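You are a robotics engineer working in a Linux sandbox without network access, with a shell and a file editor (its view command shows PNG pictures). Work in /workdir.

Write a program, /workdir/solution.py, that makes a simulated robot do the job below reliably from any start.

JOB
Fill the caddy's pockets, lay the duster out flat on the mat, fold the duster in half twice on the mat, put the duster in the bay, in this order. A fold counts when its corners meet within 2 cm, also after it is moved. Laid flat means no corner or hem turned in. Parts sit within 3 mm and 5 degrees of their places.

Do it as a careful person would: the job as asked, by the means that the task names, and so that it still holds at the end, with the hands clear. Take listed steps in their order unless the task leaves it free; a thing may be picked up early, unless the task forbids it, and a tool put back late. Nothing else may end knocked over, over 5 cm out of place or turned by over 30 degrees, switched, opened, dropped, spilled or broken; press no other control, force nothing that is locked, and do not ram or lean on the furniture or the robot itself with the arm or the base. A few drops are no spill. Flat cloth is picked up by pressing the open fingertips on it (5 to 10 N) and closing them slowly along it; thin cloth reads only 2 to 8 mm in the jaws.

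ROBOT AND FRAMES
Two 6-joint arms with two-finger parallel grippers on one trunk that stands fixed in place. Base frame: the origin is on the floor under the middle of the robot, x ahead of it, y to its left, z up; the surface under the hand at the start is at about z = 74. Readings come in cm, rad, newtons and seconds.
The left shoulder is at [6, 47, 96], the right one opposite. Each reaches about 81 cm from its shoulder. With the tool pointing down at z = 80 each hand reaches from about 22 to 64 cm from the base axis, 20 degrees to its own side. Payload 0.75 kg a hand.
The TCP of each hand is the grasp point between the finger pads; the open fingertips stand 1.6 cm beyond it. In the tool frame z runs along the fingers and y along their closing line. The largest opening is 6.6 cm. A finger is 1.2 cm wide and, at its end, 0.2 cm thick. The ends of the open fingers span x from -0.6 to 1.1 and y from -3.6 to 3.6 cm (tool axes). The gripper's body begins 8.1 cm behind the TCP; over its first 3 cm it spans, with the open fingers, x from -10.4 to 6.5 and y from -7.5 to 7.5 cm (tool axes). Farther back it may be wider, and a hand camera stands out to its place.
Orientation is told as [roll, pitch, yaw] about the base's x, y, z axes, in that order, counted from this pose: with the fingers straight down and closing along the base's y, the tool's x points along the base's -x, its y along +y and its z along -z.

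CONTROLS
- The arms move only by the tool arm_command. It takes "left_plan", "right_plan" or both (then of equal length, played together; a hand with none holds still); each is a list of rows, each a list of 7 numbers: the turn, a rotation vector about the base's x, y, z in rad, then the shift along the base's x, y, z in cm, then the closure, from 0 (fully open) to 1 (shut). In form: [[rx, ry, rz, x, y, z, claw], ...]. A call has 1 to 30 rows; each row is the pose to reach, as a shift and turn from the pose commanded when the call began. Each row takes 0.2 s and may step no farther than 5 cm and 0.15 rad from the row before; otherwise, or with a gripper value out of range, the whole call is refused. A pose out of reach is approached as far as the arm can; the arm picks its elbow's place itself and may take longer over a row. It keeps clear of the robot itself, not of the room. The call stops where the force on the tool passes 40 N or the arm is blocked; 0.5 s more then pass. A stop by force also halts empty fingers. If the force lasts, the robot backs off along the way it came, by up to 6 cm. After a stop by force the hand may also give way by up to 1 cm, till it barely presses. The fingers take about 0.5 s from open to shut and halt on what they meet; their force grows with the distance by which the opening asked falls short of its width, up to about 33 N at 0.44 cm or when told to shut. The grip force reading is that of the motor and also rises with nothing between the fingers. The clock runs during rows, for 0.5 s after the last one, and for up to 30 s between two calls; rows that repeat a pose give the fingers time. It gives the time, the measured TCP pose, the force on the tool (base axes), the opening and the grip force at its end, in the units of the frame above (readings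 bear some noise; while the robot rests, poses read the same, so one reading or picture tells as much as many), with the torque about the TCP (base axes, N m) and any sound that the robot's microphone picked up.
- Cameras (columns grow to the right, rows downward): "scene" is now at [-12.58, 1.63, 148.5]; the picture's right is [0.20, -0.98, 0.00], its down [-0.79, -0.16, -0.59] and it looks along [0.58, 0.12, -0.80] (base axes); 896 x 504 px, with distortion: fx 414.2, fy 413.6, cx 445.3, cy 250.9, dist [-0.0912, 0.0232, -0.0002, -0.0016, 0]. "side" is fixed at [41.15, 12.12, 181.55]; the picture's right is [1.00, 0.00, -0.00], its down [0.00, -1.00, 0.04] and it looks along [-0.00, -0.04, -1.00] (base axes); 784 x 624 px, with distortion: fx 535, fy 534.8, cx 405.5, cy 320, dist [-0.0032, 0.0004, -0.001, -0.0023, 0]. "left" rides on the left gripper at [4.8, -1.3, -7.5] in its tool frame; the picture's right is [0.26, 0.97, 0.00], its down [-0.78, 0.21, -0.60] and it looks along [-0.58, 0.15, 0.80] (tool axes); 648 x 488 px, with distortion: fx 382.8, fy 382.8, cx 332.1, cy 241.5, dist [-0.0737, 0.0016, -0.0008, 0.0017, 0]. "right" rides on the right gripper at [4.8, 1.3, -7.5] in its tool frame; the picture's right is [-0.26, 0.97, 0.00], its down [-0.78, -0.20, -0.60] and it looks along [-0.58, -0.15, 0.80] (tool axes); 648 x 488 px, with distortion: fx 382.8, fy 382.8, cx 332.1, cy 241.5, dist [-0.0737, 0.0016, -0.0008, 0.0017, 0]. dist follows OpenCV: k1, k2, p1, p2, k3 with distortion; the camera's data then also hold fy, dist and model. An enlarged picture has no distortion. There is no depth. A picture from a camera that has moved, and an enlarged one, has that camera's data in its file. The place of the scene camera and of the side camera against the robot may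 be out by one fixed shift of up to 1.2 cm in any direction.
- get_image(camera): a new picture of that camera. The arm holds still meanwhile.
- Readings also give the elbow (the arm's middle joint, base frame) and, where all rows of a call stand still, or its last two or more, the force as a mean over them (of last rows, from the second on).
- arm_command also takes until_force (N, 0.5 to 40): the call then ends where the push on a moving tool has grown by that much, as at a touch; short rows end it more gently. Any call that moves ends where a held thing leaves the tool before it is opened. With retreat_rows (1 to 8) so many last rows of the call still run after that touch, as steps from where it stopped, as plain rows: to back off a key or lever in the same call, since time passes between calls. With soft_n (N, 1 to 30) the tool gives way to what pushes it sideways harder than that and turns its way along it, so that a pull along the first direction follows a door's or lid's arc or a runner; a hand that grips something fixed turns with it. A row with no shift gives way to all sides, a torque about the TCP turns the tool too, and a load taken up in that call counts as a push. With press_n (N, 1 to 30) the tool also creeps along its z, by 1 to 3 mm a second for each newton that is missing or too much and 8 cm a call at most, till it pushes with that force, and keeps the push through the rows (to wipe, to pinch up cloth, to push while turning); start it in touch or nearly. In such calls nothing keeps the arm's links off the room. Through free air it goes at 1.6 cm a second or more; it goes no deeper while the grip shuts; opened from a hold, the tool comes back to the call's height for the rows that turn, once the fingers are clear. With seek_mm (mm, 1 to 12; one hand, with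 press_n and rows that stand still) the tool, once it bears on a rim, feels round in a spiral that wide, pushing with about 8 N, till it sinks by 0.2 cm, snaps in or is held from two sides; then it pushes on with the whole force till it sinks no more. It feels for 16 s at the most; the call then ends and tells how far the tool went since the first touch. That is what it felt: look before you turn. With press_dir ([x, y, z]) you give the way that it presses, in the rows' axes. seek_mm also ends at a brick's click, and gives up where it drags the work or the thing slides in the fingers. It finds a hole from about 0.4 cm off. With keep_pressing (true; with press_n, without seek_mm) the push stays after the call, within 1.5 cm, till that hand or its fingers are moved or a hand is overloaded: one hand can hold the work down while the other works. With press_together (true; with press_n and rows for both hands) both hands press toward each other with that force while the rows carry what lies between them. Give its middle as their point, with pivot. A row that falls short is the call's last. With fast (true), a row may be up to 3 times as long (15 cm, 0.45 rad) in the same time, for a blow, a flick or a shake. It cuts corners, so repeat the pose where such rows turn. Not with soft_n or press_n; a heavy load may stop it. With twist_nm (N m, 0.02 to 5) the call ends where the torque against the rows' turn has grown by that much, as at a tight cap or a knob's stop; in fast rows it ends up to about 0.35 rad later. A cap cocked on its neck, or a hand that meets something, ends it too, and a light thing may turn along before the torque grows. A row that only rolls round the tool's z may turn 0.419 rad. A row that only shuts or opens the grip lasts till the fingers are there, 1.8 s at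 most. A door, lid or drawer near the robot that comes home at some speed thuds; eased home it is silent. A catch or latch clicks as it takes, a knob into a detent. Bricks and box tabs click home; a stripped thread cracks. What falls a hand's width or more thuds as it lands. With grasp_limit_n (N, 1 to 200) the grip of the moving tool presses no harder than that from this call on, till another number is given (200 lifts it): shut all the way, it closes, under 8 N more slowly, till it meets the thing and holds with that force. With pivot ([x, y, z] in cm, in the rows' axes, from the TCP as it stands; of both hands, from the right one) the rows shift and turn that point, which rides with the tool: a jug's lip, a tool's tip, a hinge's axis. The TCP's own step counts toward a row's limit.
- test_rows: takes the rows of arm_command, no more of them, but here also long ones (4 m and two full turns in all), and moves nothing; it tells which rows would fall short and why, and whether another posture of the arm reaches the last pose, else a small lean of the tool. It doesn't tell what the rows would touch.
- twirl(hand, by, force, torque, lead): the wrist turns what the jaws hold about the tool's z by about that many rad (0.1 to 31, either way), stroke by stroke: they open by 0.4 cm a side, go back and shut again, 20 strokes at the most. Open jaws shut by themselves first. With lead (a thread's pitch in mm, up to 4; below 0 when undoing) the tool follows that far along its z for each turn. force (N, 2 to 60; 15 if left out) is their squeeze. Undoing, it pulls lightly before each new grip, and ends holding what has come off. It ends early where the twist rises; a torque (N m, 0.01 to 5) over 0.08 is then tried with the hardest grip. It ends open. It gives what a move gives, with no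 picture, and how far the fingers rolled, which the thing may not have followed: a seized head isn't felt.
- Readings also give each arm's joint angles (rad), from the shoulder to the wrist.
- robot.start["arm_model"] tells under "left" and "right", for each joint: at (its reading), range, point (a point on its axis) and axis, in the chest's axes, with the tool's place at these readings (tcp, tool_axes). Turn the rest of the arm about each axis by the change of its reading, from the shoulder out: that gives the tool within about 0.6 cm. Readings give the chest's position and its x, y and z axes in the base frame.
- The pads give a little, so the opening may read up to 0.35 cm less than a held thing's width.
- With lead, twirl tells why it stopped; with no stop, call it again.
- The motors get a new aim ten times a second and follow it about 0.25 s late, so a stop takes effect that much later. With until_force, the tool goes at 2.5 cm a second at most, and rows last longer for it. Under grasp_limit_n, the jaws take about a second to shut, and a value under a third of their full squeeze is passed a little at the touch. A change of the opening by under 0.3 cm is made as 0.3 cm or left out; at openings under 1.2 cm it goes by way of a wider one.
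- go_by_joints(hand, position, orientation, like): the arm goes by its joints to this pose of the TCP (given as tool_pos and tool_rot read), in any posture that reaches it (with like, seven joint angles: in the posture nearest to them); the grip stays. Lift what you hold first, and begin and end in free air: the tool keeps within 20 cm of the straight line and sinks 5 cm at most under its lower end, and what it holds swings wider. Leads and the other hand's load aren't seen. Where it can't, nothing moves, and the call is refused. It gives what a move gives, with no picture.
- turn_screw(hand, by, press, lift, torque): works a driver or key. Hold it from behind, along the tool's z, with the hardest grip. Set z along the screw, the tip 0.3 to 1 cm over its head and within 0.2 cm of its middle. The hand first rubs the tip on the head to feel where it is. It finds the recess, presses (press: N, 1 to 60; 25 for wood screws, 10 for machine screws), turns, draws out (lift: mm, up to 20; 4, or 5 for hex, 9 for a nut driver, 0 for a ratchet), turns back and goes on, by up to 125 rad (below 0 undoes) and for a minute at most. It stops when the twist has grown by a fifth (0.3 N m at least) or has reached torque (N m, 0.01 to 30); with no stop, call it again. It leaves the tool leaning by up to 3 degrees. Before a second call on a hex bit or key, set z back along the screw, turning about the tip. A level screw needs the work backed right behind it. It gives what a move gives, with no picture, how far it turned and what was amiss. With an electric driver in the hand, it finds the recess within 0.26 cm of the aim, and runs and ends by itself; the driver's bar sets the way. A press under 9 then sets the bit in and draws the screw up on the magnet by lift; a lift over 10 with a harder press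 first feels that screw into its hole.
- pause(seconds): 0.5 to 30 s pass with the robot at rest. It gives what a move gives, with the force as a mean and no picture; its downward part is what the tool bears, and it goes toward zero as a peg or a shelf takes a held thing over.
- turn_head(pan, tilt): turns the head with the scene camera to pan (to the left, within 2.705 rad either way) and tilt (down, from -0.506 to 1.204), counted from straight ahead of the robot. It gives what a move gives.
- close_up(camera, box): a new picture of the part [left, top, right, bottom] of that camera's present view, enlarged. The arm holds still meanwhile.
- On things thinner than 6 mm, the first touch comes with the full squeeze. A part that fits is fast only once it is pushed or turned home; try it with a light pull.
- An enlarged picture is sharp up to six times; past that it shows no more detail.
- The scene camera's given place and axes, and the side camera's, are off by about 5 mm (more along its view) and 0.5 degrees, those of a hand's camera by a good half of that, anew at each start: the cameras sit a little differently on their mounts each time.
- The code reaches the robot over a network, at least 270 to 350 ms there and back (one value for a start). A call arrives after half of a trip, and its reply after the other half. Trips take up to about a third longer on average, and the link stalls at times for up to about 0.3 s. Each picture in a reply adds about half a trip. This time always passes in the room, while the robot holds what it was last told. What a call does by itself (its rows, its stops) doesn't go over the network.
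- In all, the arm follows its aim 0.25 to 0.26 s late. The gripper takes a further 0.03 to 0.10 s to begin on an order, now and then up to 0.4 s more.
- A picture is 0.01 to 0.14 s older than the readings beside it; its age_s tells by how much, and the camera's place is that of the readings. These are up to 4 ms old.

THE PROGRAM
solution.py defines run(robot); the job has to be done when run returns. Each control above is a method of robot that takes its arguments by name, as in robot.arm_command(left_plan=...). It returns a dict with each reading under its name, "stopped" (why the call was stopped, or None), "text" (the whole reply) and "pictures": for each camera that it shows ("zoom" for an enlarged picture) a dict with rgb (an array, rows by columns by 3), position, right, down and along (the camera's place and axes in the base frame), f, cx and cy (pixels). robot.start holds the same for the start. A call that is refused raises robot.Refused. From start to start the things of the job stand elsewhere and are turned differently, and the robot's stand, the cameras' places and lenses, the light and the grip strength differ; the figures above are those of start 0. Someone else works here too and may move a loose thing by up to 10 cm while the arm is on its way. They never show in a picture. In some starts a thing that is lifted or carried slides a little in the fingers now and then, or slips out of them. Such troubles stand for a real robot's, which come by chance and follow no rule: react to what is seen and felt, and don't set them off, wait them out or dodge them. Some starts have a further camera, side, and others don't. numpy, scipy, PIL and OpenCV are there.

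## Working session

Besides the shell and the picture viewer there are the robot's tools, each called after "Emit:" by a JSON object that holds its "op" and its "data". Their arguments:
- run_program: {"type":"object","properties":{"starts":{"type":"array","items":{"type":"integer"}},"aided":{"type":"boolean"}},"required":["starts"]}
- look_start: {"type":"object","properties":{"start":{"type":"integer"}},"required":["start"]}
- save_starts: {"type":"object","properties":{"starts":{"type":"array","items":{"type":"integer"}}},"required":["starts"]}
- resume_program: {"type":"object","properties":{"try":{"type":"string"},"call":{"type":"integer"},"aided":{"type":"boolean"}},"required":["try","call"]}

Start 0 reads:
t: 0.0
left_tool_pos: [42.88, 27.3, 99.85]
left_tool_rot: [0.008, 0.012, -0.002]
left_wrist_force: [0.2, 0.0, -0.5]
left_torque: [-0.06, 0.03, 0.02]
left_opening: 6.59
left_grasp_force: 0.0
left_joint angles: [0.49, 0.222, 0.0, 1.487, -0.002, 1.449, 0.489]
left_elbow: [16.9, 41.09, 124.01]
right_tool_pos: [33.52, -10.79, 101.42]
right_tool_rot: [-0.012, 0.01, 0.003]
right_wrist_force: [-0.1, 0.6, -0.5]
right_torque: [0.0, 0.0, -0.01]
right_opening: 6.59
right_grasp_force: 0.1
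right_joint angles: [0.922, 0.347, 0.0, 1.25, 0.002, 1.562, 0.916]
right_elbow: [15.59, -34.4, 122.21]
chest position: [0.01, 0.01, 96.0]
chest axes: [[1.0, 0.0, 0.0], [0.0, 1.0, 0.0], [0.0, 0.0, 1.0]]
head pan, tilt: [0.197, 0.934]
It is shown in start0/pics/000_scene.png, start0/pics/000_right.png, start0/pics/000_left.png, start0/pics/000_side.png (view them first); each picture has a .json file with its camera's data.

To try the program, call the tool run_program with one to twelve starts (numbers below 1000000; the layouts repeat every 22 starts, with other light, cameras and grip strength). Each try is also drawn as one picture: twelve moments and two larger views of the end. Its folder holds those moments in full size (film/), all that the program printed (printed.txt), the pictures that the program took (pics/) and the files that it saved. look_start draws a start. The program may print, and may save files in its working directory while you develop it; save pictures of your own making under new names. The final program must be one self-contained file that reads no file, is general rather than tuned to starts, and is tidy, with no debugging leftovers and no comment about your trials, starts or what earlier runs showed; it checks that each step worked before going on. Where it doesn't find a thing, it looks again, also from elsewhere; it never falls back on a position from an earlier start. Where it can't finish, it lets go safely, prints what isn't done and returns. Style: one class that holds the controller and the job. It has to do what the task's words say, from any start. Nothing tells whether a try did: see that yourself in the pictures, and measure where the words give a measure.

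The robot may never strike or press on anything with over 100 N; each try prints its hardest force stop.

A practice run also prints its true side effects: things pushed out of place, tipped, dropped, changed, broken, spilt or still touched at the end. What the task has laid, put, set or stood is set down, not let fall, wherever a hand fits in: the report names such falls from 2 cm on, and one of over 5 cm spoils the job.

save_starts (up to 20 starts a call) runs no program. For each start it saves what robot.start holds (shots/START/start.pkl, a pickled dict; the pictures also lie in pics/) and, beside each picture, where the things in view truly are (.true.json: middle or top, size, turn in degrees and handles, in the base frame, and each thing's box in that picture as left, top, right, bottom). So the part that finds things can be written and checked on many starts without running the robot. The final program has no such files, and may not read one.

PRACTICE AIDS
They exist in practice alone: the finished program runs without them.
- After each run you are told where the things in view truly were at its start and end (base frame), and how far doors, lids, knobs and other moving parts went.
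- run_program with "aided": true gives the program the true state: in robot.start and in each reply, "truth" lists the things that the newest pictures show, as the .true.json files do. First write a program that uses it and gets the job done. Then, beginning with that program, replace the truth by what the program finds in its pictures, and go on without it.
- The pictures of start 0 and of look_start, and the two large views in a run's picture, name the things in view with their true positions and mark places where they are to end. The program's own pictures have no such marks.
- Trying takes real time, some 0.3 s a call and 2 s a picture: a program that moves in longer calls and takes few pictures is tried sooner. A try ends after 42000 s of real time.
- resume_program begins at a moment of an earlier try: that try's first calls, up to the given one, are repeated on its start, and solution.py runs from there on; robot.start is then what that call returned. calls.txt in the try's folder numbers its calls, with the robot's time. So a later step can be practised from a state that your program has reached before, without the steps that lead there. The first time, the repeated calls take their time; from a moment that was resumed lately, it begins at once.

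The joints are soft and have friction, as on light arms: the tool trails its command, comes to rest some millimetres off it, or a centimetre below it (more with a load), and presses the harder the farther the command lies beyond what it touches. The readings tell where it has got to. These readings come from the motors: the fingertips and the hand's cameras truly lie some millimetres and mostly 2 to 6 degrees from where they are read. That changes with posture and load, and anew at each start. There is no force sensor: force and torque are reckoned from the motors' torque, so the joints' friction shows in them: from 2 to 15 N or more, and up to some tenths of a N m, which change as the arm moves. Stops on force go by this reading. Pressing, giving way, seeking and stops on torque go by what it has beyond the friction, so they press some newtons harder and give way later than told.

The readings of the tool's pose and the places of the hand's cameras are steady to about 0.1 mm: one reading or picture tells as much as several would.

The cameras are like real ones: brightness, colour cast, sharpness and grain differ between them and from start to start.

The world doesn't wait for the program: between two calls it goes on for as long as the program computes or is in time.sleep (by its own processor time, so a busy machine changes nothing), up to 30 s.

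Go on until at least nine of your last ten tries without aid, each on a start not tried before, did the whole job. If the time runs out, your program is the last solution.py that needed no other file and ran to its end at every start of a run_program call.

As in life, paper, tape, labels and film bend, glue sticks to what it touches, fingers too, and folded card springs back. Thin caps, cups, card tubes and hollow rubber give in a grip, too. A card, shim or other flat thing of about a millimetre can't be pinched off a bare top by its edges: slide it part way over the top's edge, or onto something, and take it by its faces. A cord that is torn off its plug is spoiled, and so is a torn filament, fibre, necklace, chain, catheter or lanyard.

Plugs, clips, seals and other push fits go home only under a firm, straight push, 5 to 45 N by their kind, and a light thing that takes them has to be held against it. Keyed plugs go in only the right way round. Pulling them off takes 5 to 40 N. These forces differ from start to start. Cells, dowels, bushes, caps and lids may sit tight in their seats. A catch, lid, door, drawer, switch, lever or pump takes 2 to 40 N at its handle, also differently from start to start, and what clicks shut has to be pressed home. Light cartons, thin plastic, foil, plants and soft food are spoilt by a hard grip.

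```bash
cd /workdir; ls -laR . | head -50; cat start0/pics/*.json; nproc; free -g; python3 -V; python3 -c "import cv2, scipy, numpy; print(cv2.__version__, scipy.__version__, numpy.__version__)"
```

```text
.:
total 16
drwxr-xr-x  4 agent agent 4096 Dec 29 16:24 .
drwxr-xr-x 22 root  root  4096 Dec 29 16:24 ..
drwxr-xr-x  2 agent agent 4096 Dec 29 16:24 pics
drwxr-xr-x  3 agent agent 4096 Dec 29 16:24 start0

./pics:
total 8
drwxr-xr-x 2 agent agent 4096 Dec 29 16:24 .
drwxr-xr-x 4 agent agent 4096 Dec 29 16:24 ..

./start0:
total 12
drwxr-xr-x 3 agent agent 4096 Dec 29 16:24 .
drwxr-xr-x 4 agent agent 4096 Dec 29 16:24 ..
drwxr-xr-x 2 agent agent 4096 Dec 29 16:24 pics

./start0/pics:
total 1944
drwxr-xr-x 2 agent agent   4096 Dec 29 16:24 .
drwxr-xr-x 3 agent agent   4096 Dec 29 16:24 ..
-rw-r--r-- 1 agent agent    271 Jan  1  1970 000_left.json
-rw-r--r-- 1 agent agent 351954 Jan  1  1970 000_left.png
-rw-r--r-- 1 agent agent    275 Jan  1  1970 000_right.json
-rw-r--r-- 1 agent agent 356927 Jan  1  1970 000_right.png
-rw-r--r-- 1 agent agent    274 Jan  1  1970 000_scene.json
-rw-r--r-- 1 agent agent 547016 Jan  1  1970 000_scene.png
-rw-r--r-- 1 agent agent    269 Jan  1  1970 000_side.json
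-rw-r--r-- 1 agent agent 701250 Jan  1  1970 000_side.png
{"position": [38.13, 25.95, 107.3], "right": [-0.2545, 0.967, 0.0122], "down": [0.7833, 0.1987, 0.589], "along": [0.5671, 0.1594, -0.808], "f": 382.8, "cx": 332.1, "cy": 241.5, "fy": 382.8, "dist": [-0.0737, 0.0016, -0.0008, 0.0017, 0], "model": "radial", "age_s": 0.023}{"position": [28.85, -9.45, 108.9], "right": [0.2516, 0.9677, -0.014], "down": [0.7825, -0.1949, 0.5915], "along": [0.5696, -0.1598, -0.8062], "f": 382.8, "cx": 332.1, "cy": 241.5, "fy": 382.8, "dist": [-0.0737, 0.0016, -0.0008, 0.0017, 0], "model": "radial", "age_s": 0.014}{"position": [-12.58, 1.63, 148.5], "right": [0.1958, -0.9806, 0.0], "down": [-0.7884, -0.1574, -0.5947], "along": [0.5832, 0.1165, -0.804], "f": 414.2, "cx": 445.3, "cy": 250.9, "fy": 413.6, "dist": [-0.0912, 0.0232, -0.0002, -0.0016, 0], "model": "radial", "age_s": 0.031}{"position": [41.15, 12.12, 181.55], "right": [1.0, 0.0, -0.0002], "down": [0.0, -0.9991, 0.0413], "along": [-0.0002, -0.0413, -0.9991], "f": 535.0, "cx": 405.5, "cy": 320.0, "fy": 534.8, "dist": [-0.0032, 0.0004, -0.001, -0.0023, 0], "model": "radial", "age_s": 0.098}2
               total        used        free      shared  buff/cache   available
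Mem:               3           0           3           0           0           3
Swap:              0           0           0
Python 3.13.15
4.12.0 1.16.1 2.3.5
```

View /workdir/start0/pics/000_scene.png

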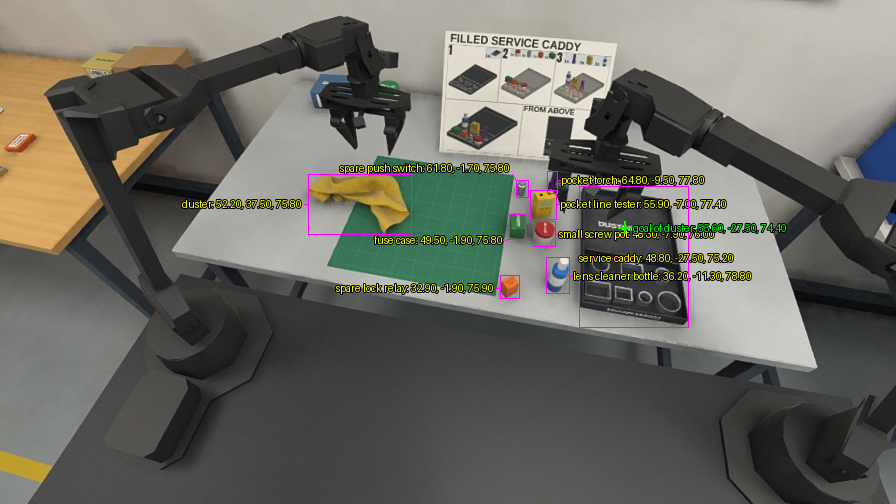

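View /workdir/start0/pics/000_side.png

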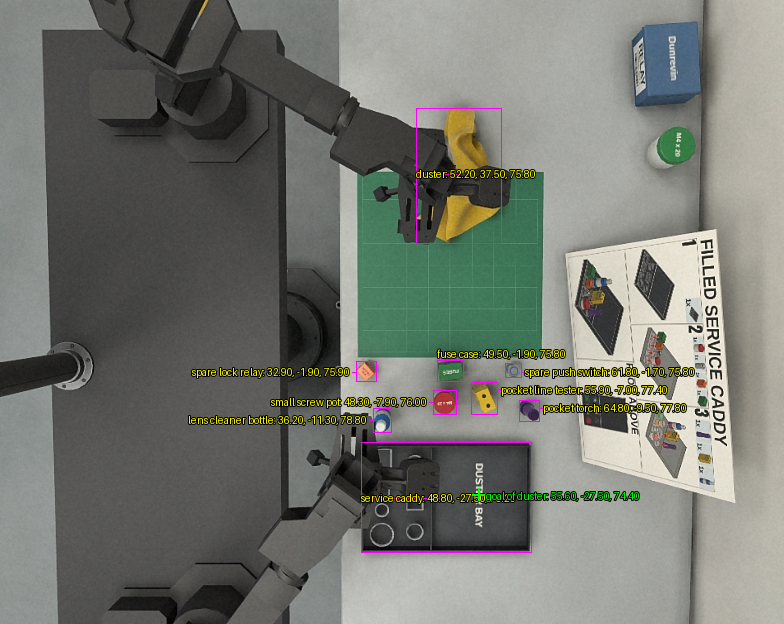

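View /workdir/start0/pics/000_left.png

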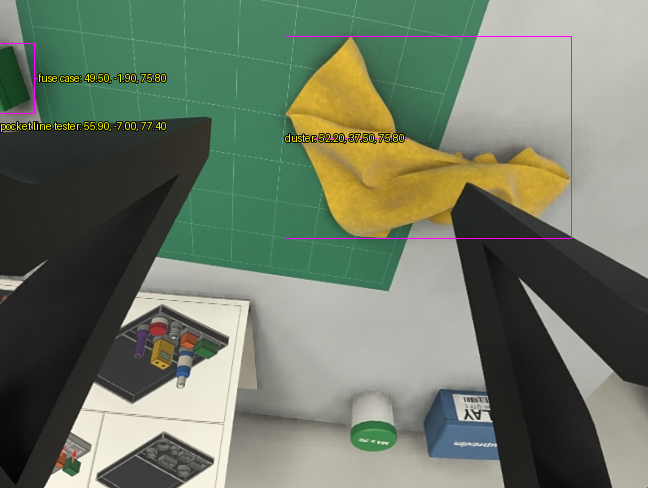

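View /workdir/start0/pics/000_right.png

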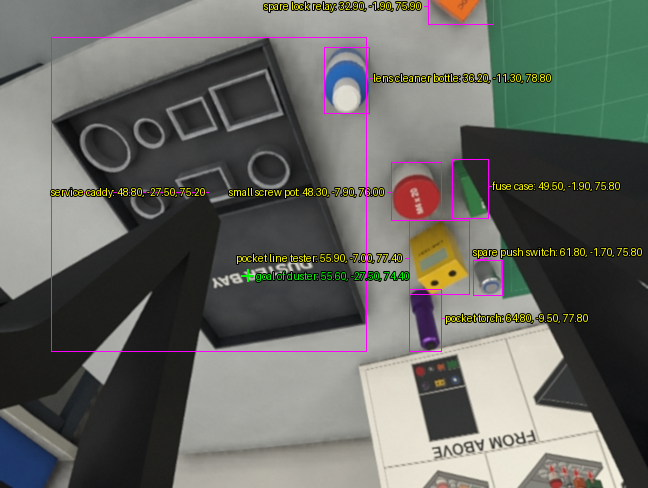

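Emit:
{"op": "save_starts", "data": {"starts": [0,1,2,3,4,5,6,7,8,9,10,11,12,13,14,15,16,17,18,19]}}

```text
shots/0: start.pkl, pics/000_scene.true.json, pics/000_right.true.json, pics/000_left.true.json, pics/000_side.true.json
shots/1: start.pkl, pics/000_scene.true.json, pics/000_right.true.json, pics/000_left.true.json, pics/000_side.true.json
shots/2: start.pkl, pics/000_scene.true.json, pics/000_right.true.json, pics/000_left.true.json, pics/000_side.true.json
shots/3: start.pkl, pics/000_scene.true.json, pics/000_right.true.json, pics/000_left.true.json, pics/000_side.true.json
shots/4: start.pkl, pics/000_scene.true.json, pics/000_right.true.json, pics/000_left.true.json, pics/000_side.true.json
shots/5: start.pkl, pics/000_scene.true.json, pics/000_right.true.json, pics/000_left.true.json, pics/000_side.true.json
shots/6: start.pkl, pics/000_scene.true.json, pics/000_right.true.json, pics/000_left.true.json, pics/000_side.true.json
shots/7: start.pkl, pics/000_scene.true.json, pics/000_right.true.json, pics/000_left.true.json, pics/000_side.true.json
shots/8: start.pkl, pics/000_scene.true.json, pics/000_right.true.json, pics/000_left.true.json, pics/000_side.true.json
shots/9: start.pkl, pics/000_scene.true.json, pics/000_right.true.json, pics/000_left.true.json, pics/000_side.true.json
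shots/10: start.pkl, pics/000_scene.true.json, pics/000_right.true.json, pics/000_left.true.json, pics/000_side.true.json
shots/11: start.pkl, pics/000_scene.true.json, pics/000_right.true.json, pics/000_left.true.json, pics/000_side.true.json
shots/12: start.pkl, pics/000_scene.true.json, pics/000_right.true.json, pics/000_left.true.json, pics/000_side.true.json
shots/13: start.pkl, pics/000_scene.true.json, pics/000_right.true.json, pics/000_left.true.json, pics/000_side.true.json
shots/14: start.pkl, pics/000_scene.true.json, pics/000_right.true.json, pics/000_left.true.json, pics/000_side.true.json
shots/15: start.pkl, pics/000_scene.true.json, pics/000_right.true.json, pics/000_left.true.json, pics/000_side.true.json
shots/16: start.pkl, pics/000_scene.true.json, pics/000_right.true.json, pics/000_left.true.json, pics/000_side.true.json
shots/17: start.pkl, pics/000_scene.true.json, pics/000_right.true.json, pics/000_left.true.json, pics/000_side.true.json
shots/18: start.pkl, pics/000_scene.true.json, pics/000_right.true.json, pics/000_left.true.json, pics/000_side.true.json
shots/19: start.pkl, pics/000_scene.true.json, pics/000_right.true.json, pics/000_left.true.json, pics/000_side.true.json
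```

Emit:
{"op": "save_starts", "data": {"starts": [20,21,22,23,24,25]}}

```text
shots/20: start.pkl, pics/000_scene.true.json, pics/000_right.true.json, pics/000_left.true.json, pics/000_side.true.json
shots/21: start.pkl, pics/000_scene.true.json, pics/000_right.true.json, pics/000_left.true.json, pics/000_side.true.json
shots/22: start.pkl, pics/000_scene.true.json, pics/000_right.true.json, pics/000_left.true.json, pics/000_side.true.json
shots/23: start.pkl, pics/000_scene.true.json, pics/000_right.true.json, pics/000_left.true.json, pics/000_side.true.json
shots/24: start.pkl, pics/000_scene.true.json, pics/000_right.true.json, pics/000_left.true.json, pics/000_side.true.json
shots/25: start.pkl, pics/000_scene.true.json, pics/000_right.true.json, pics/000_left.true.json, pics/000_side.true.json
```

```bash
cd /workdir; ls -la shots/0 shots/0/pics; python3 -m json.tool shots/0/pics/000_scene.true.json | tr -d ' \n' ; echo; python3 - <<'E'
import pickle,numpy as np
d=pickle.load(open('shots/0/start.pkl','rb'))
for k,v in d.items():
    if k=='pictures':
        for c,p in v.items(): print(c,{a:(b.shape if a=='rgb' else b) for a,b in p.items()})
    else: print(k,':',v)
E
```

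```text
shots/0:
total 4628
drwxr-xr-x  3 agent agent    4096 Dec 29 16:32 .
drwxr-xr-x 28 agent agent    4096 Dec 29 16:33 ..
drwxr-xr-x  2 agent agent    4096 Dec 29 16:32 pics
-rw-r--r--  1 agent agent 4725254 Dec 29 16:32 start.pkl

shots/0/pics:
total 2012
drwxr-xr-x 2 agent agent   4096 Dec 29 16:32 .
drwxr-xr-x 3 agent agent   4096 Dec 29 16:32 ..
-rw-r--r-- 1 agent agent    271 Jan  1  1970 000_left.json
-rw-r--r-- 1 agent agent 369779 Jan  1  1970 000_left.png
-rw-r--r-- 1 agent agent   1646 Jan  1  1970 000_left.true.json
-rw-r--r-- 1 agent agent    275 Jan  1  1970 000_right.json
-rw-r--r-- 1 agent agent 353672 Jan  1  1970 000_right.png
-rw-r--r-- 1 agent agent   1791 Jan  1  1970 000_right.true.json
-rw-r--r-- 1 agent agent    274 Jan  1  1970 000_scene.json
-rw-r--r-- 1 agent agent 554951 Jan  1  1970 000_scene.png
-rw-r--r-- 1 agent agent   1824 Jan  1  1970 000_scene.true.json
-rw-r--r-- 1 agent agent    269 Jan  1  1970 000_side.json
-rw-r--r-- 1 agent agent 729607 Jan  1  1970 000_side.png
-rw-r--r-- 1 agent agent   1824 Jan  1  1970 000_side.true.json
{"time_s":0.0,"things":[{"name":"lenscleanerbottle","centre":[36.2,-11.3,78.8],"size":[3.2,3.2,9.6],"yaw":108.0,"tilt":0,"foot_top_z":[74.0,83.6],"box":[546,257,569,293]},{"name":"pocketlinetester","centre":[55.9,-7.0,77.4],"size":[4.2,2.6,6.8],"yaw":114.0,"tilt":0,"foot_top_z":[74.0,80.8],"box":[530,190,556,219]},{"name":"pockettorch","centre":[64.8,-9.5,77.8],"size":[2.7,2.7,7.6],"yaw":106.0,"tilt":0,"foot_top_z":[74.0,81.6],"box":[547,171,557,193]},{"name":"fusecase","centre":[49.5,-1.9,75.8],"size":[4.6,3.2,3.6],"yaw":-173.0,"tilt":0,"foot_top_z":[74.0,77.6],"box":[509,214,525,239]},{"name":"sparelockrelay","centre":[32.9,-1.9,75.9],"size":[2.9,2.3,3.8],"yaw":-49.0,"tilt":0,"foot_top_z":[74.0,77.8],"box":[500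,275,519,298]},{"name":"sparepushswitch","centre":[61.8,-1.7,75.8],"size":[2.5,2.5,3.6],"yaw":-48.0,"tilt":0,"foot_top_z":[74.0,77.6],"box":[516,180,528,197]},{"name":"smallscrewpot","centre":[48.3,-7.9,76.0],"size":[4.3,4.3,4.1],"yaw":-175.0,"tilt":0,"foot_top_z":[74.0,78.1],"box":[533,221,555,246]},{"name":"duster","centre":[52.2,37.5,75.8],"corners":[[49.3,48.6,77.5],[42.3,27.7,74.1],[49.3,23.4,74.1],[53.9,48.9,75.7]],"top_z":79.7,"own_corners":[[54.3,45.8,74.1],[52.8,37.3,74.1],[42.3,27.7,74.1],[60.6,35.2,74.1]],"lies_open":0.27,"box":[308,174,411,234]},{"name":"mat","top":[49.6,19.0,74.0],"size":[37.0,37.0],"yaw":-90.0},{"name":"bay","top":[55.6,-27.5,74.4],"size":[20.4,18.8],"yaw":-90.0},{"name":"servicecaddy","centre":[48.8,-27.5,75.2],"size":[21.4,33.6,2.4],"yaw":-90.0,"tilt":0,"foot_top_z":[74.0,76.4],"box":[579,186,688,327]}]}
stopped : None
text : t: 0.0
left_tool_pos: [42.88, 27.3, 99.85]
left_tool_rot: [0.008, 0.012, -0.002]
left_wrist_force: [0.2, 0.0, -0.5]
left_torque: [-0.06, 0.03, 0.02]
left_opening: 6.59
left_grasp_force: 0.0
left_joint angles: [0.49, 0.222, 0.0, 1.487, -0.002, 1.449, 0.489]
left_elbow: [16.9, 41.09, 124.01]
right_tool_pos: [33.52, -10.79, 101.42]
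right_tool_rot: [-0.012, 0.01, 0.003]
right_wrist_force: [-0.1, 0.6, -0.5]
right_torque: [0.0, 0.0, -0.01]
right_opening: 6.59
right_grasp_force: 0.1
right_joint angles: [0.922, 0.347, 0.0, 1.25, 0.002, 1.562, 0.916]
right_elbow: [15.59, -34.4, 122.21]
chest position: [0.01, 0.01, 96.0]
chest axes: [[1.0, 0.0, 0.0], [0.0, 1.0, 0.0], [0.0, 0.0, 1.0]]
head pan, tilt: [0.197, 0.934]
t : 0.0
left_tool_pos : [42.88, 27.3, 99.85]
left_tool_rot : [0.008, 0.012, -0.002]
left_wrist_force : [0.2, 0.0, -0.5]
left_torque : [-0.06, 0.03, 0.02]
left_opening : 6.59
left_grasp_force : 0.0
left_joint angles : [0.49, 0.222, 0.0, 1.487, -0.002, 1.449, 0.489]
left_elbow : [16.9, 41.09, 124.01]
right_tool_pos : [33.52, -10.79, 101.42]
right_tool_rot : [-0.012, 0.01, 0.003]
right_wrist_force : [-0.1, 0.6, -0.5]
right_torque : [0.0, 0.0, -0.01]
right_opening : 6.59
right_grasp_force : 0.1
right_joint angles : [0.922, 0.347, 0.0, 1.25, 0.002, 1.562, 0.916]
right_elbow : [15.59, -34.4, 122.21]
chest position : [0.01, 0.01, 96.0]
chest axes : [[1.0, 0.0, 0.0], [0.0, 1.0, 0.0], [0.0, 0.0, 1.0]]
head pan, tilt : [0.197, 0.934]
scene {'position': array([-12.58,   1.63, 148.5 ]), 'right': array([ 0.1958, -0.9806,  0.    ]), 'down': array([-0.7884, -0.1574, -0.5947]), 'along': array([ 0.5832,  0.1165, -0.804 ]), 'f': 414.2, 'cx': 445.3, 'cy': 250.9, 'fy': 413.6, 'dist': array([-0.0912,  0.0232, -0.0002, -0.0016,  0.    ]), 'model': 'radial', 'age_s': 0.031, 'rgb': (504, 896, 3)}
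right {'position': array([ 28.85,  -9.45, 108.9 ]), 'right': array([ 0.2516,  0.9677, -0.014 ]), 'down': array([ 0.7825, -0.1949,  0.5915]), 'along': array([ 0.5696, -0.1598, -0.8062]), 'f': 382.8, 'cx': 332.1, 'cy': 241.5, 'fy': 382.8, 'dist': array([-0.0737,  0.0016, -0.0008,  0.0017,  0.    ]), 'model': 'radial', 'age_s': 0.014, 'rgb': (488, 648, 3)}
left {'position': array([ 38.13,  25.95, 107.3 ]), 'right': array([-0.2545,  0.967 ,  0.0122]), 'down': array([0.7833, 0.1987, 0.589 ]), 'along': array([ 0.5671,  0.1594, -0.808 ]), 'f': 382.8, 'cx': 332.1, 'cy': 241.5, 'fy': 382.8, 'dist': array([-0.0737,  0.0016, -0.0008,  0.0017,  0.    ]), 'model': 'radial', 'age_s': 0.023, 'rgb': (488, 648, 3)}
side {'position': array([ 41.15,  12.12, 181.55]), 'right': array([ 1.e+00,  0.e+00, -2.e-04]), 'down': array([ 0.    , -0.9991,  0.0413]), 'along': array([-2.000e-04, -4.130e-02, -9.991e-01]), 'f': 535.0, 'cx': 405.5, 'cy': 320.0, 'fy': 534.8, 'dist': array([-0.0032,  0.0004, -0.001 , -0.0023,  0.    ]), 'model': 'radial', 'age_s': 0.098, 'rgb': (624, 784, 3)}
arm_model : {'left': {'at': [0.49131, 0.22201, 0.0, 1.48667, -0.00122, 1.44897, 0.48852], 'range': [[-3.05433, 3.05433], [-1.81514, 1.22173], [0.0, 0.0], [0.03491, 3.10669], [-3.05433, 3.05433], [-1.8326, 2.19911], [-3.05433, 3.05433]], 'point': [[6.0, 47.0, -4.8], [6.0, 47.0, 0.0], [6.0, 47.0, 0.0], [16.95, 41.14, 27.95], [34.41, 31.8, 25.2], [43.15, 27.13, 23.83], [43.01, 27.22, 13.35]], 'axis': [[0.0, 0.0, -1.0], [0.4717, 0.8817, 0.0], [0.0, 0.0, 0.0], [0.4717, 0.8817, 0.0], [-0.8734, 0.4672, 0.1375], [0.4719, 0.8817, 0.0012], [0.0136, -0.0086, 0.9999]], 'slides': [False, False, False, False, False, False, False], 'tcp': [42.88, 27.3, 3.85], 'tool_axes': [[-0.9999, 0.002, 0.0128], [0.0021, 1.0, 0.0086], [-0.0128, 0.0086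, -0.9999]]}, 'right': {'at': [0.92066, 0.3475, 0.0, 1.24913, 0.00105, 1.56207, 0.91577], 'range': [[-3.05433, 3.05433], [-1.81514, 1.22173], [0.0, 0.0], [0.03491, 3.10669], [-3.05433, 3.05433], [-1.8326, 2.19911], [-3.05433, 3.05433]], 'point': [[6.0, -47.0, -4.81], [6.0, -47.0, 0.0], [6.0, -47.0, 0.0], [15.57, -34.41, 26.18], [27.67, -18.5, 25.66], [33.72, -10.54, 25.4], [33.61, -10.67, 14.93]], 'axis': [[0.0, 0.0, 1.0], [-0.796, 0.6053, 0.0], [0.0, 0.0, 0.0], [-0.796, 0.6053, 0.0], [0.6051, 0.7958, -0.0258], [-0.796, 0.6053, 0.0011], [-0.0112, -0.013, -0.9999]], 'slides': [False, False, False, False, False, False, False], 'tcp': [33.51, -10.8, 5.43], 'tool_axes': [[-0.9999, -0.0041, 0.0105], [-0.0042, 0.9999, -0.013], [-0.0104, -0.013, -0.9999]]}}
```

```bash
cd /workdir; mkdir -p v; python3 - <<'E'
import pickle,numpy as np,cv2,json
ims=[]
for s in range(24):
    d=pickle.load(open(f'shots/{s}/start.pkl','rb'))
    im=d['pictures']['scene']['rgb'][:,:,::-1].copy()
    print(s,list(d['pictures']),im.shape,d['pictures']['scene']['position'],d['pictures']['scene']['f'],d['pictures']['left']['rgb'].shape,d['pictures']['left']['f'],d['left_tool_pos'],d['right_tool_pos'])
    im=cv2.resize(im,(896,504))[0:400,130:830]
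    cv2.putText(im,str(s),(10,40),0,1.2,(0,0,255),2)
    ims.append(im)
for k in range(4):
    a=ims[k*6:k*6+6]
    cv2.imwrite(f'v/m{k}.png',np.vstack([np.hstack(a[i:i+2]) for i in (0,2,4)]))
E
```

```text
0 ['scene', 'right', 'left', 'side'] (504, 896, 3) [-12.58   1.63 148.5 ] 414.2 (488, 648, 3) 382.8 [42.88, 27.3, 99.85] [33.52, -10.79, 101.42]
1 ['scene', 'right', 'left', 'side'] (504, 896, 3) [-12.72  -0.16 148.16] 353.7 (488, 648, 3) 382.8 [32.71, 13.29, 105.92] [32.77, -13.06, 105.17]
2 ['scene', 'right', 'left', 'side'] (504, 896, 3) [-11.35   1.57 150.24] 438.6 (488, 648, 3) 382.8 [31.69, 15.63, 106.8] [41.96, -76.2, 98.2]
3 ['scene', 'right', 'left', 'side'] (504, 896, 3) [-12.44   1.9  148.73] 455.1 (488, 648, 3) 382.8 [32.93, 12.74, 104.92] [33.69, -70.38, 102.13]
4 ['scene', 'right', 'left', 'side'] (504, 896, 3) [-13.16  -0.54 147.72] 371.2 (488, 648, 3) 382.8 [42.97, 22.48, 97.99] [41.99, -76.28, 99.53]
5 ['scene', 'right', 'left', 'side'] (504, 896, 3) [-11.93   0.35 149.13] 415.8 (488, 648, 3) 382.8 [35.88, 21.37, 103.64] [33.35, -70.64, 97.61]
6 ['scene', 'right', 'left', 'side'] (504, 896, 3) [-12.07  -0.57 148.96] 414.6 (488, 648, 3) 382.8 [38.44, 16.06, 97.96] [31.12, -73.08, 100.22]
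7 ['scene', 'right', 'left', 'side'] (504, 896, 3) [-12.25  -0.33 148.72] 391.1 (488, 648, 3) 382.8 [27.48, 8.97, 107.64] [31.17, -73.01, 101.37]
8 ['scene', 'right', 'left', 'side'] (504, 896, 3) [-12.51  -1.43 148.54] 454.5 (488, 648, 3) 382.8 [32.48, 13.94, 99.98] [32.43, -13.94, 104.56]
9 ['scene', 'right', 'left', 'side'] (504, 896, 3) [-12.33   0.34 148.61] 359.6 (488, 648, 3) 382.8 [28.74, -0.76, 99.22] [39.89, -37.86, 102.52]
10 ['scene', 'right', 'left', 'side'] (504, 896, 3) [-12.38  -0.64 148.56] 418.7 (488, 648, 3) 382.8 [28.42, -3.53, 94.65] [39.08, -45.17, 106.48]
11 ['scene', 'right', 'left', 'side'] (504, 896, 3) [-12.2   -2.02 149.06] 392.2 (488, 648, 3) 382.8 [28.68, -1.98, 94.69] [35.43, -36.32, 100.05]
12 ['scene', 'right', 'left', 'side'] (504, 896, 3) [-1.1220e+01 -6.0000e-02  1.5024e+02] 349.0 (488, 648, 3) 382.8 [33.26, 11.66, 101.09] [31.46, -15.98, 104.41]
13 ['scene', 'right', 'left', 'side'] (504, 896, 3) [-12.47  -3.95 149.65] 350.1 (488, 648, 3) 382.8 [28.69, -1.44, 94.71] [35.93, -42.16, 103.87]
14 ['scene', 'right', 'left', 'side'] (504, 896, 3) [-12.72  -1.78 148.37] 432.9 (488, 648, 3) 382.8 [27.95, 7.19, 107.03] [39.08, -30.07, 106.61]
15 ['scene', 'right', 'left', 'side'] (504, 896, 3) [-11.72   1.36 149.58] 436.5 (488, 648, 3) 382.8 [33.2, 12.04, 103.57] [39.18, -24.15, 97.7]
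16 ['scene', 'right', 'left', 'side'] (504, 896, 3) [-12.32   0.81 148.66] 373.9 (488, 648, 3) 382.8 [28.67, -0.46, 94.74] [34.83, -32.15, 106.62]
17 ['scene', 'right', 'left', 'side'] (504, 896, 3) [-12.26   2.21 149.06] 467.9 (488, 648, 3) 382.8 [32.19, 14.39, 103.31] [33.53, -70.56, 102.72]
18 ['scene', 'right', 'left', 'side'] (504, 896, 3) [-11.9   -0.61 149.19] 370.9 (488, 648, 3) 382.8 [34.01, 9.27, 101.74] [32.85, -12.8, 104.23]
19 ['scene', 'right', 'left', 'side'] (504, 896, 3) [-1.1980e+01  1.1000e-01  1.4906e+02] 393.1 (488, 648, 3) 382.8 [28.54, -2.99, 94.7] [38.46, -45.89, 98.83]
20 ['scene', 'right', 'left', 'side'] (504, 896, 3) [-12.71   1.84 148.39] 355.9 (488, 648, 3) 382.8 [27.81, 7.64, 106.63] [31.24, -72.93, 100.16]
21 ['scene', 'right', 'left', 'side'] (504, 896, 3) [-12.17   1.04 148.89] 415.5 (488, 648, 3) 382.8 [27.35, 9.3, 105.95] [26.85, -10.59, 106.45]
22 ['scene', 'right', 'left', 'side'] (504, 896, 3) [-11.92   3.21 150.  ] 342.4 (488, 648, 3) 382.8 [37.01, 19.37, 99.06] [35.82, -67.42, 97.8]
23 ['scene', 'right', 'left', 'side'] (504, 896, 3) [-1.1390e+01  1.1000e-01  1.4993e+02] 455.2 (488, 648, 3) 382.8 [32.68, 13.31, 101.3] [26.45, -11.56, 107.12]
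```

View /workdir/v/m0.png

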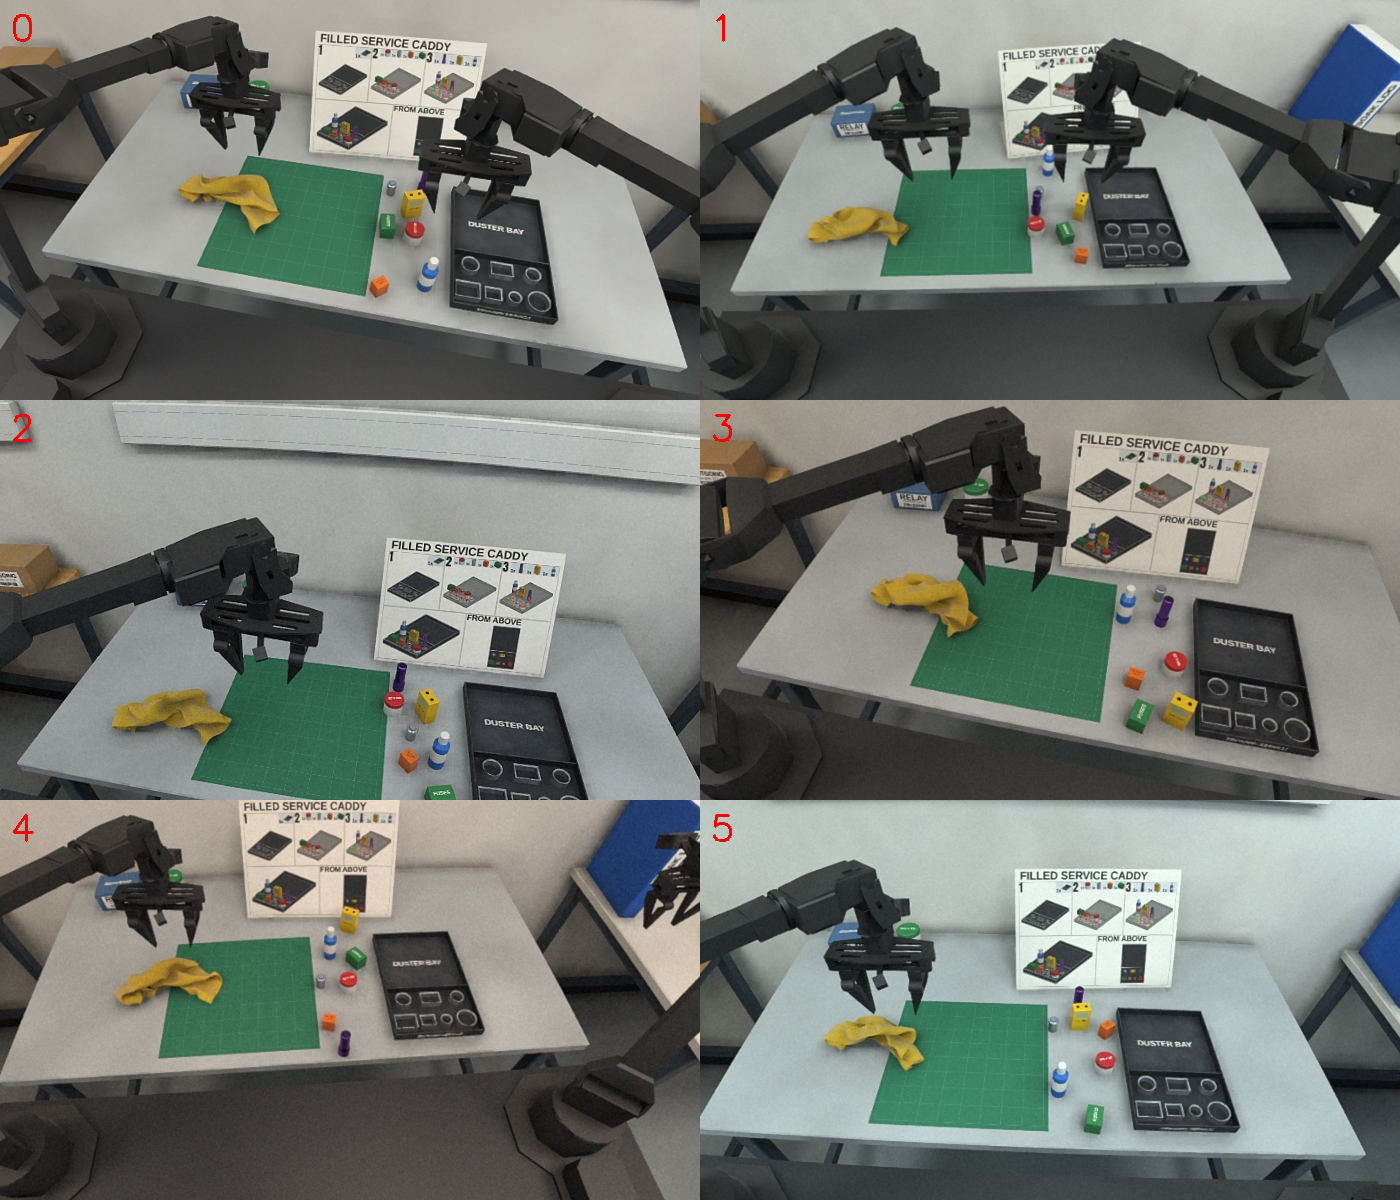

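View /workdir/v/m1.png

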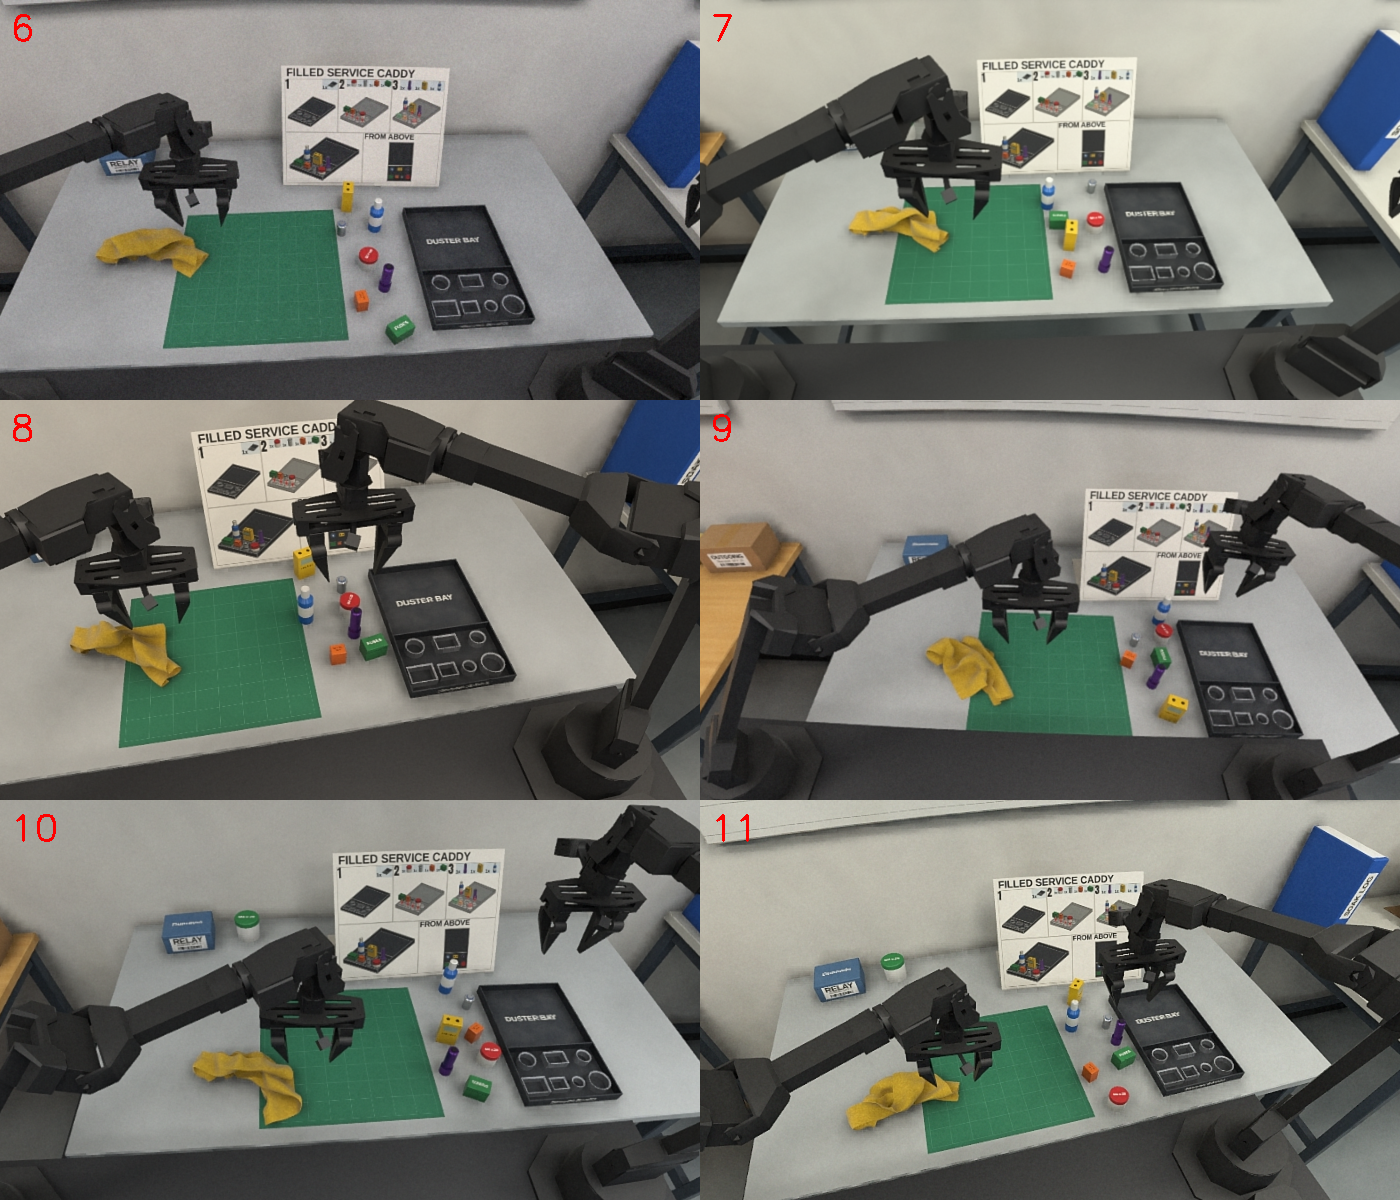

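View /workdir/v/m2.png

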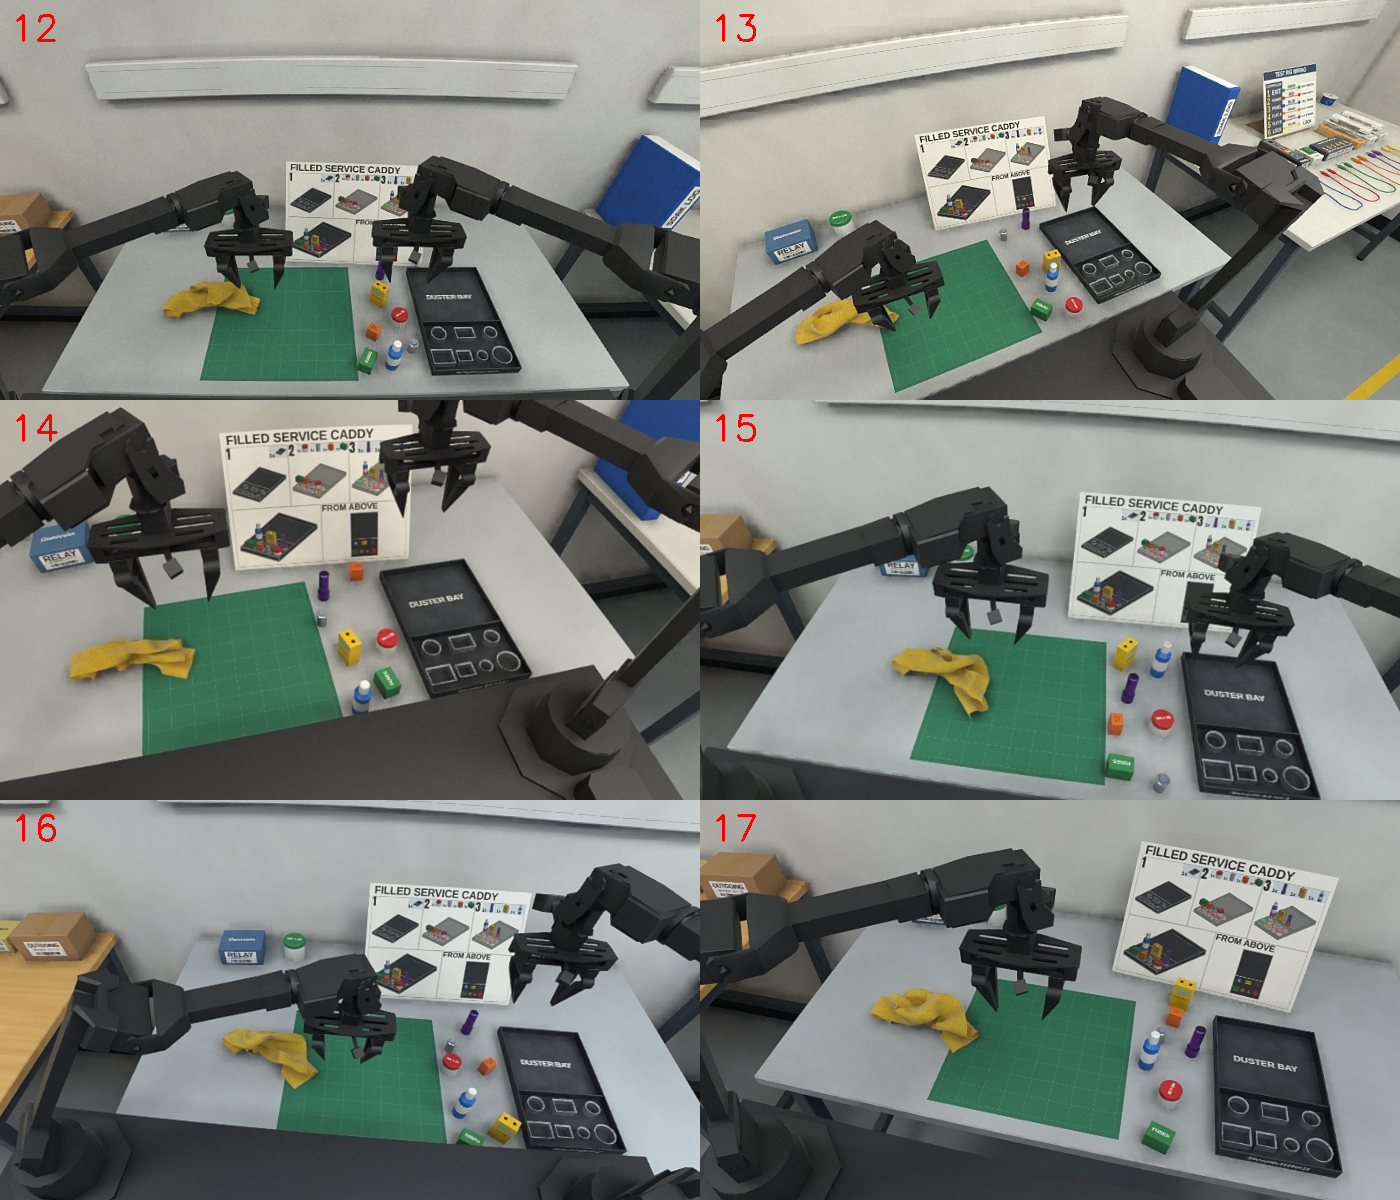

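View /workdir/v/m3.png

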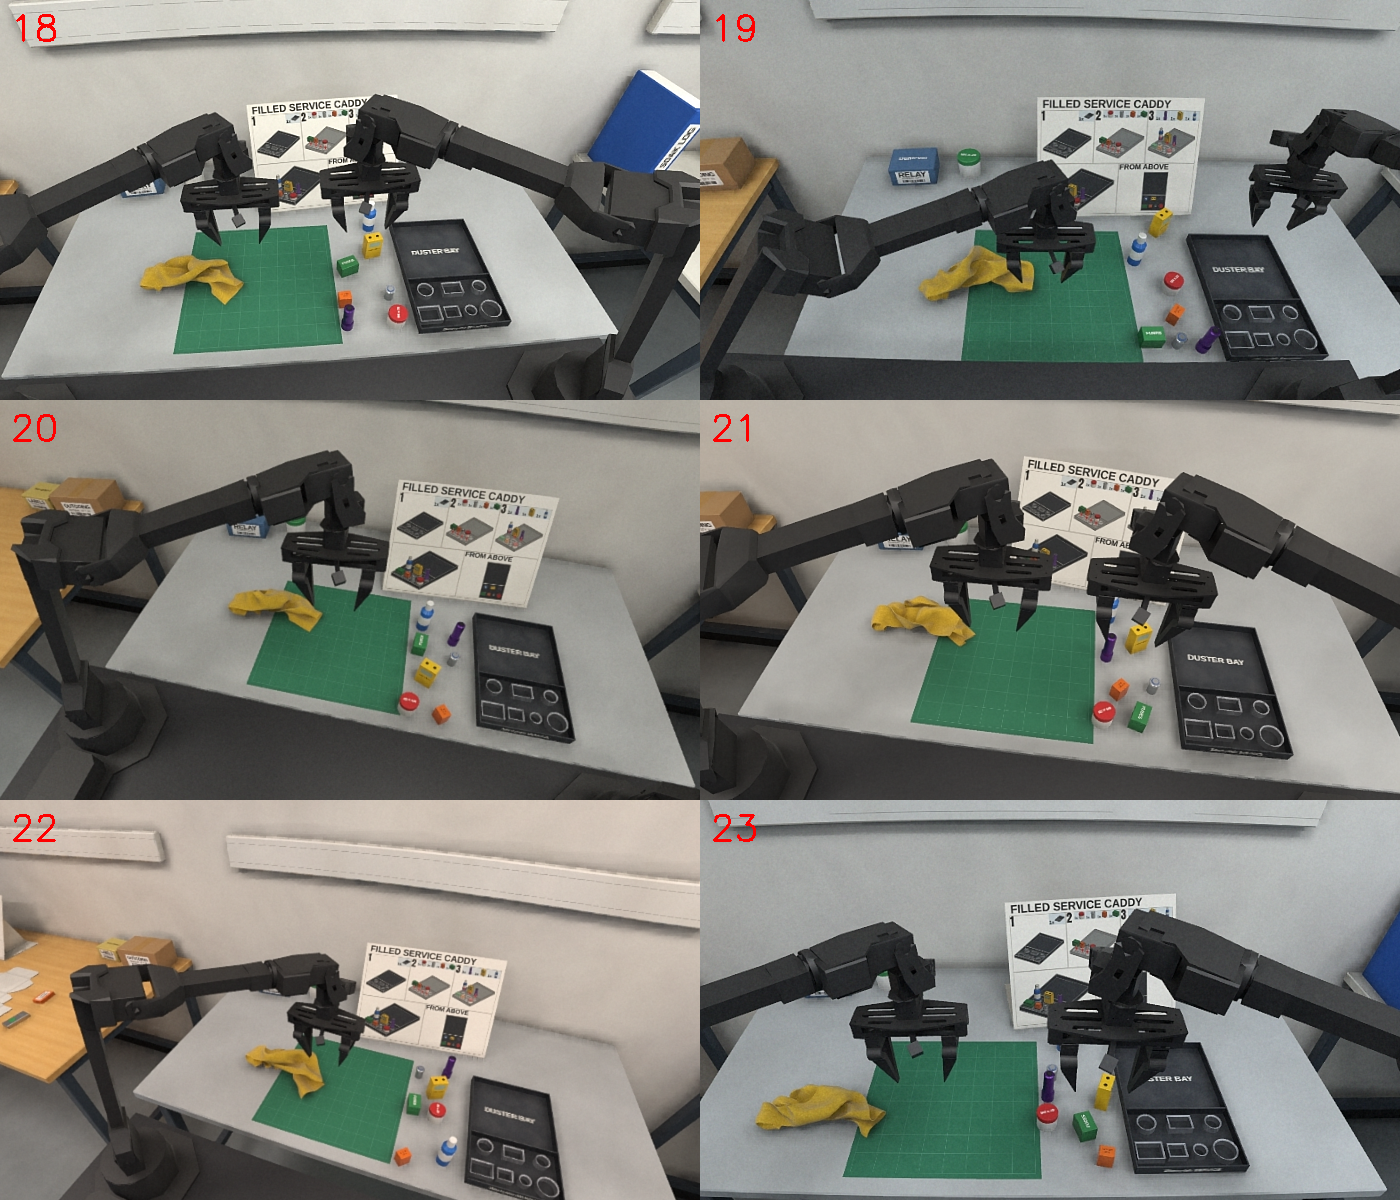

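```bash
cd /workdir; python3 - <<'E'
import json,glob
for s in range(26):
    T={}
    for f in glob.glob(f'shots/{s}/pics/*.true.json'):
        for t in json.load(open(f))['things']: T[t['name']]=t
    d=T['duster']
    print(s,'mat',T['mat']['top'],T['mat']['size'],T['mat']['yaw'],'caddy',T['service caddy']['centre'],T['service caddy']['size'],T['service caddy']['yaw'],'bay',T['bay']['top'],T['bay']['size'],'dus',d['centre'],d['lies_open'],d['top_z'])
    print('    ',' | '.join(f"{n.split()[-1]} {t['centre'][:2]} {t['size']}" for n,t in T.items() if n not in('mat','service caddy','bay','duster')))
E
```

```text
0 mat [49.6, 19.0, 74.0] [37.0, 37.0] -90.0 caddy [48.8, -27.5, 75.2] [21.4, 33.6, 2.4] -90.0 bay [55.6, -27.5, 74.4] [20.4, 18.8] dus [52.2, 37.5, 75.8] 0.27 79.7
     bottle [36.2, -11.3] [3.2, 3.2, 9.6] | tester [55.9, -7.0] [4.2, 2.6, 6.8] | torch [64.8, -9.5] [2.7, 2.7, 7.6] | case [49.5, -1.9] [4.6, 3.2, 3.6] | relay [32.9, -1.9] [2.9, 2.3, 3.8] | switch [61.8, -1.7] [2.5, 2.5, 3.6] | pot [48.3, -7.9] [4.3, 4.3, 4.1]
1 mat [49.6, 14.0, 74.0] [37.0, 37.0] -90.0 caddy [48.8, -32.5, 75.2] [21.4, 33.6, 2.4] -90.0 bay [55.6, -32.5, 74.4] [20.4, 18.8] dus [46.2, 41.7, 75.7] 0.24 79.3
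     bottle [65.9, -10.8] [3.2, 3.2, 9.6] | tester [49.2, -17.9] [4.2, 2.6, 6.8] | torch [50.5, -6.4] [2.7, 2.7, 7.6] | case [41.7, -13.3] [4.6, 3.2, 3.6] | relay [34.7, -16.5] [2.9, 2.3, 3.8] | switch [56.0, -7.5] [2.5, 2.5, 3.6] | pot [43.7, -5.9] [4.3, 4.3, 4.1]Traceback (most recent call last):
  File "<stdin>", line 7, in <module>
KeyError: 'service caddy'
```

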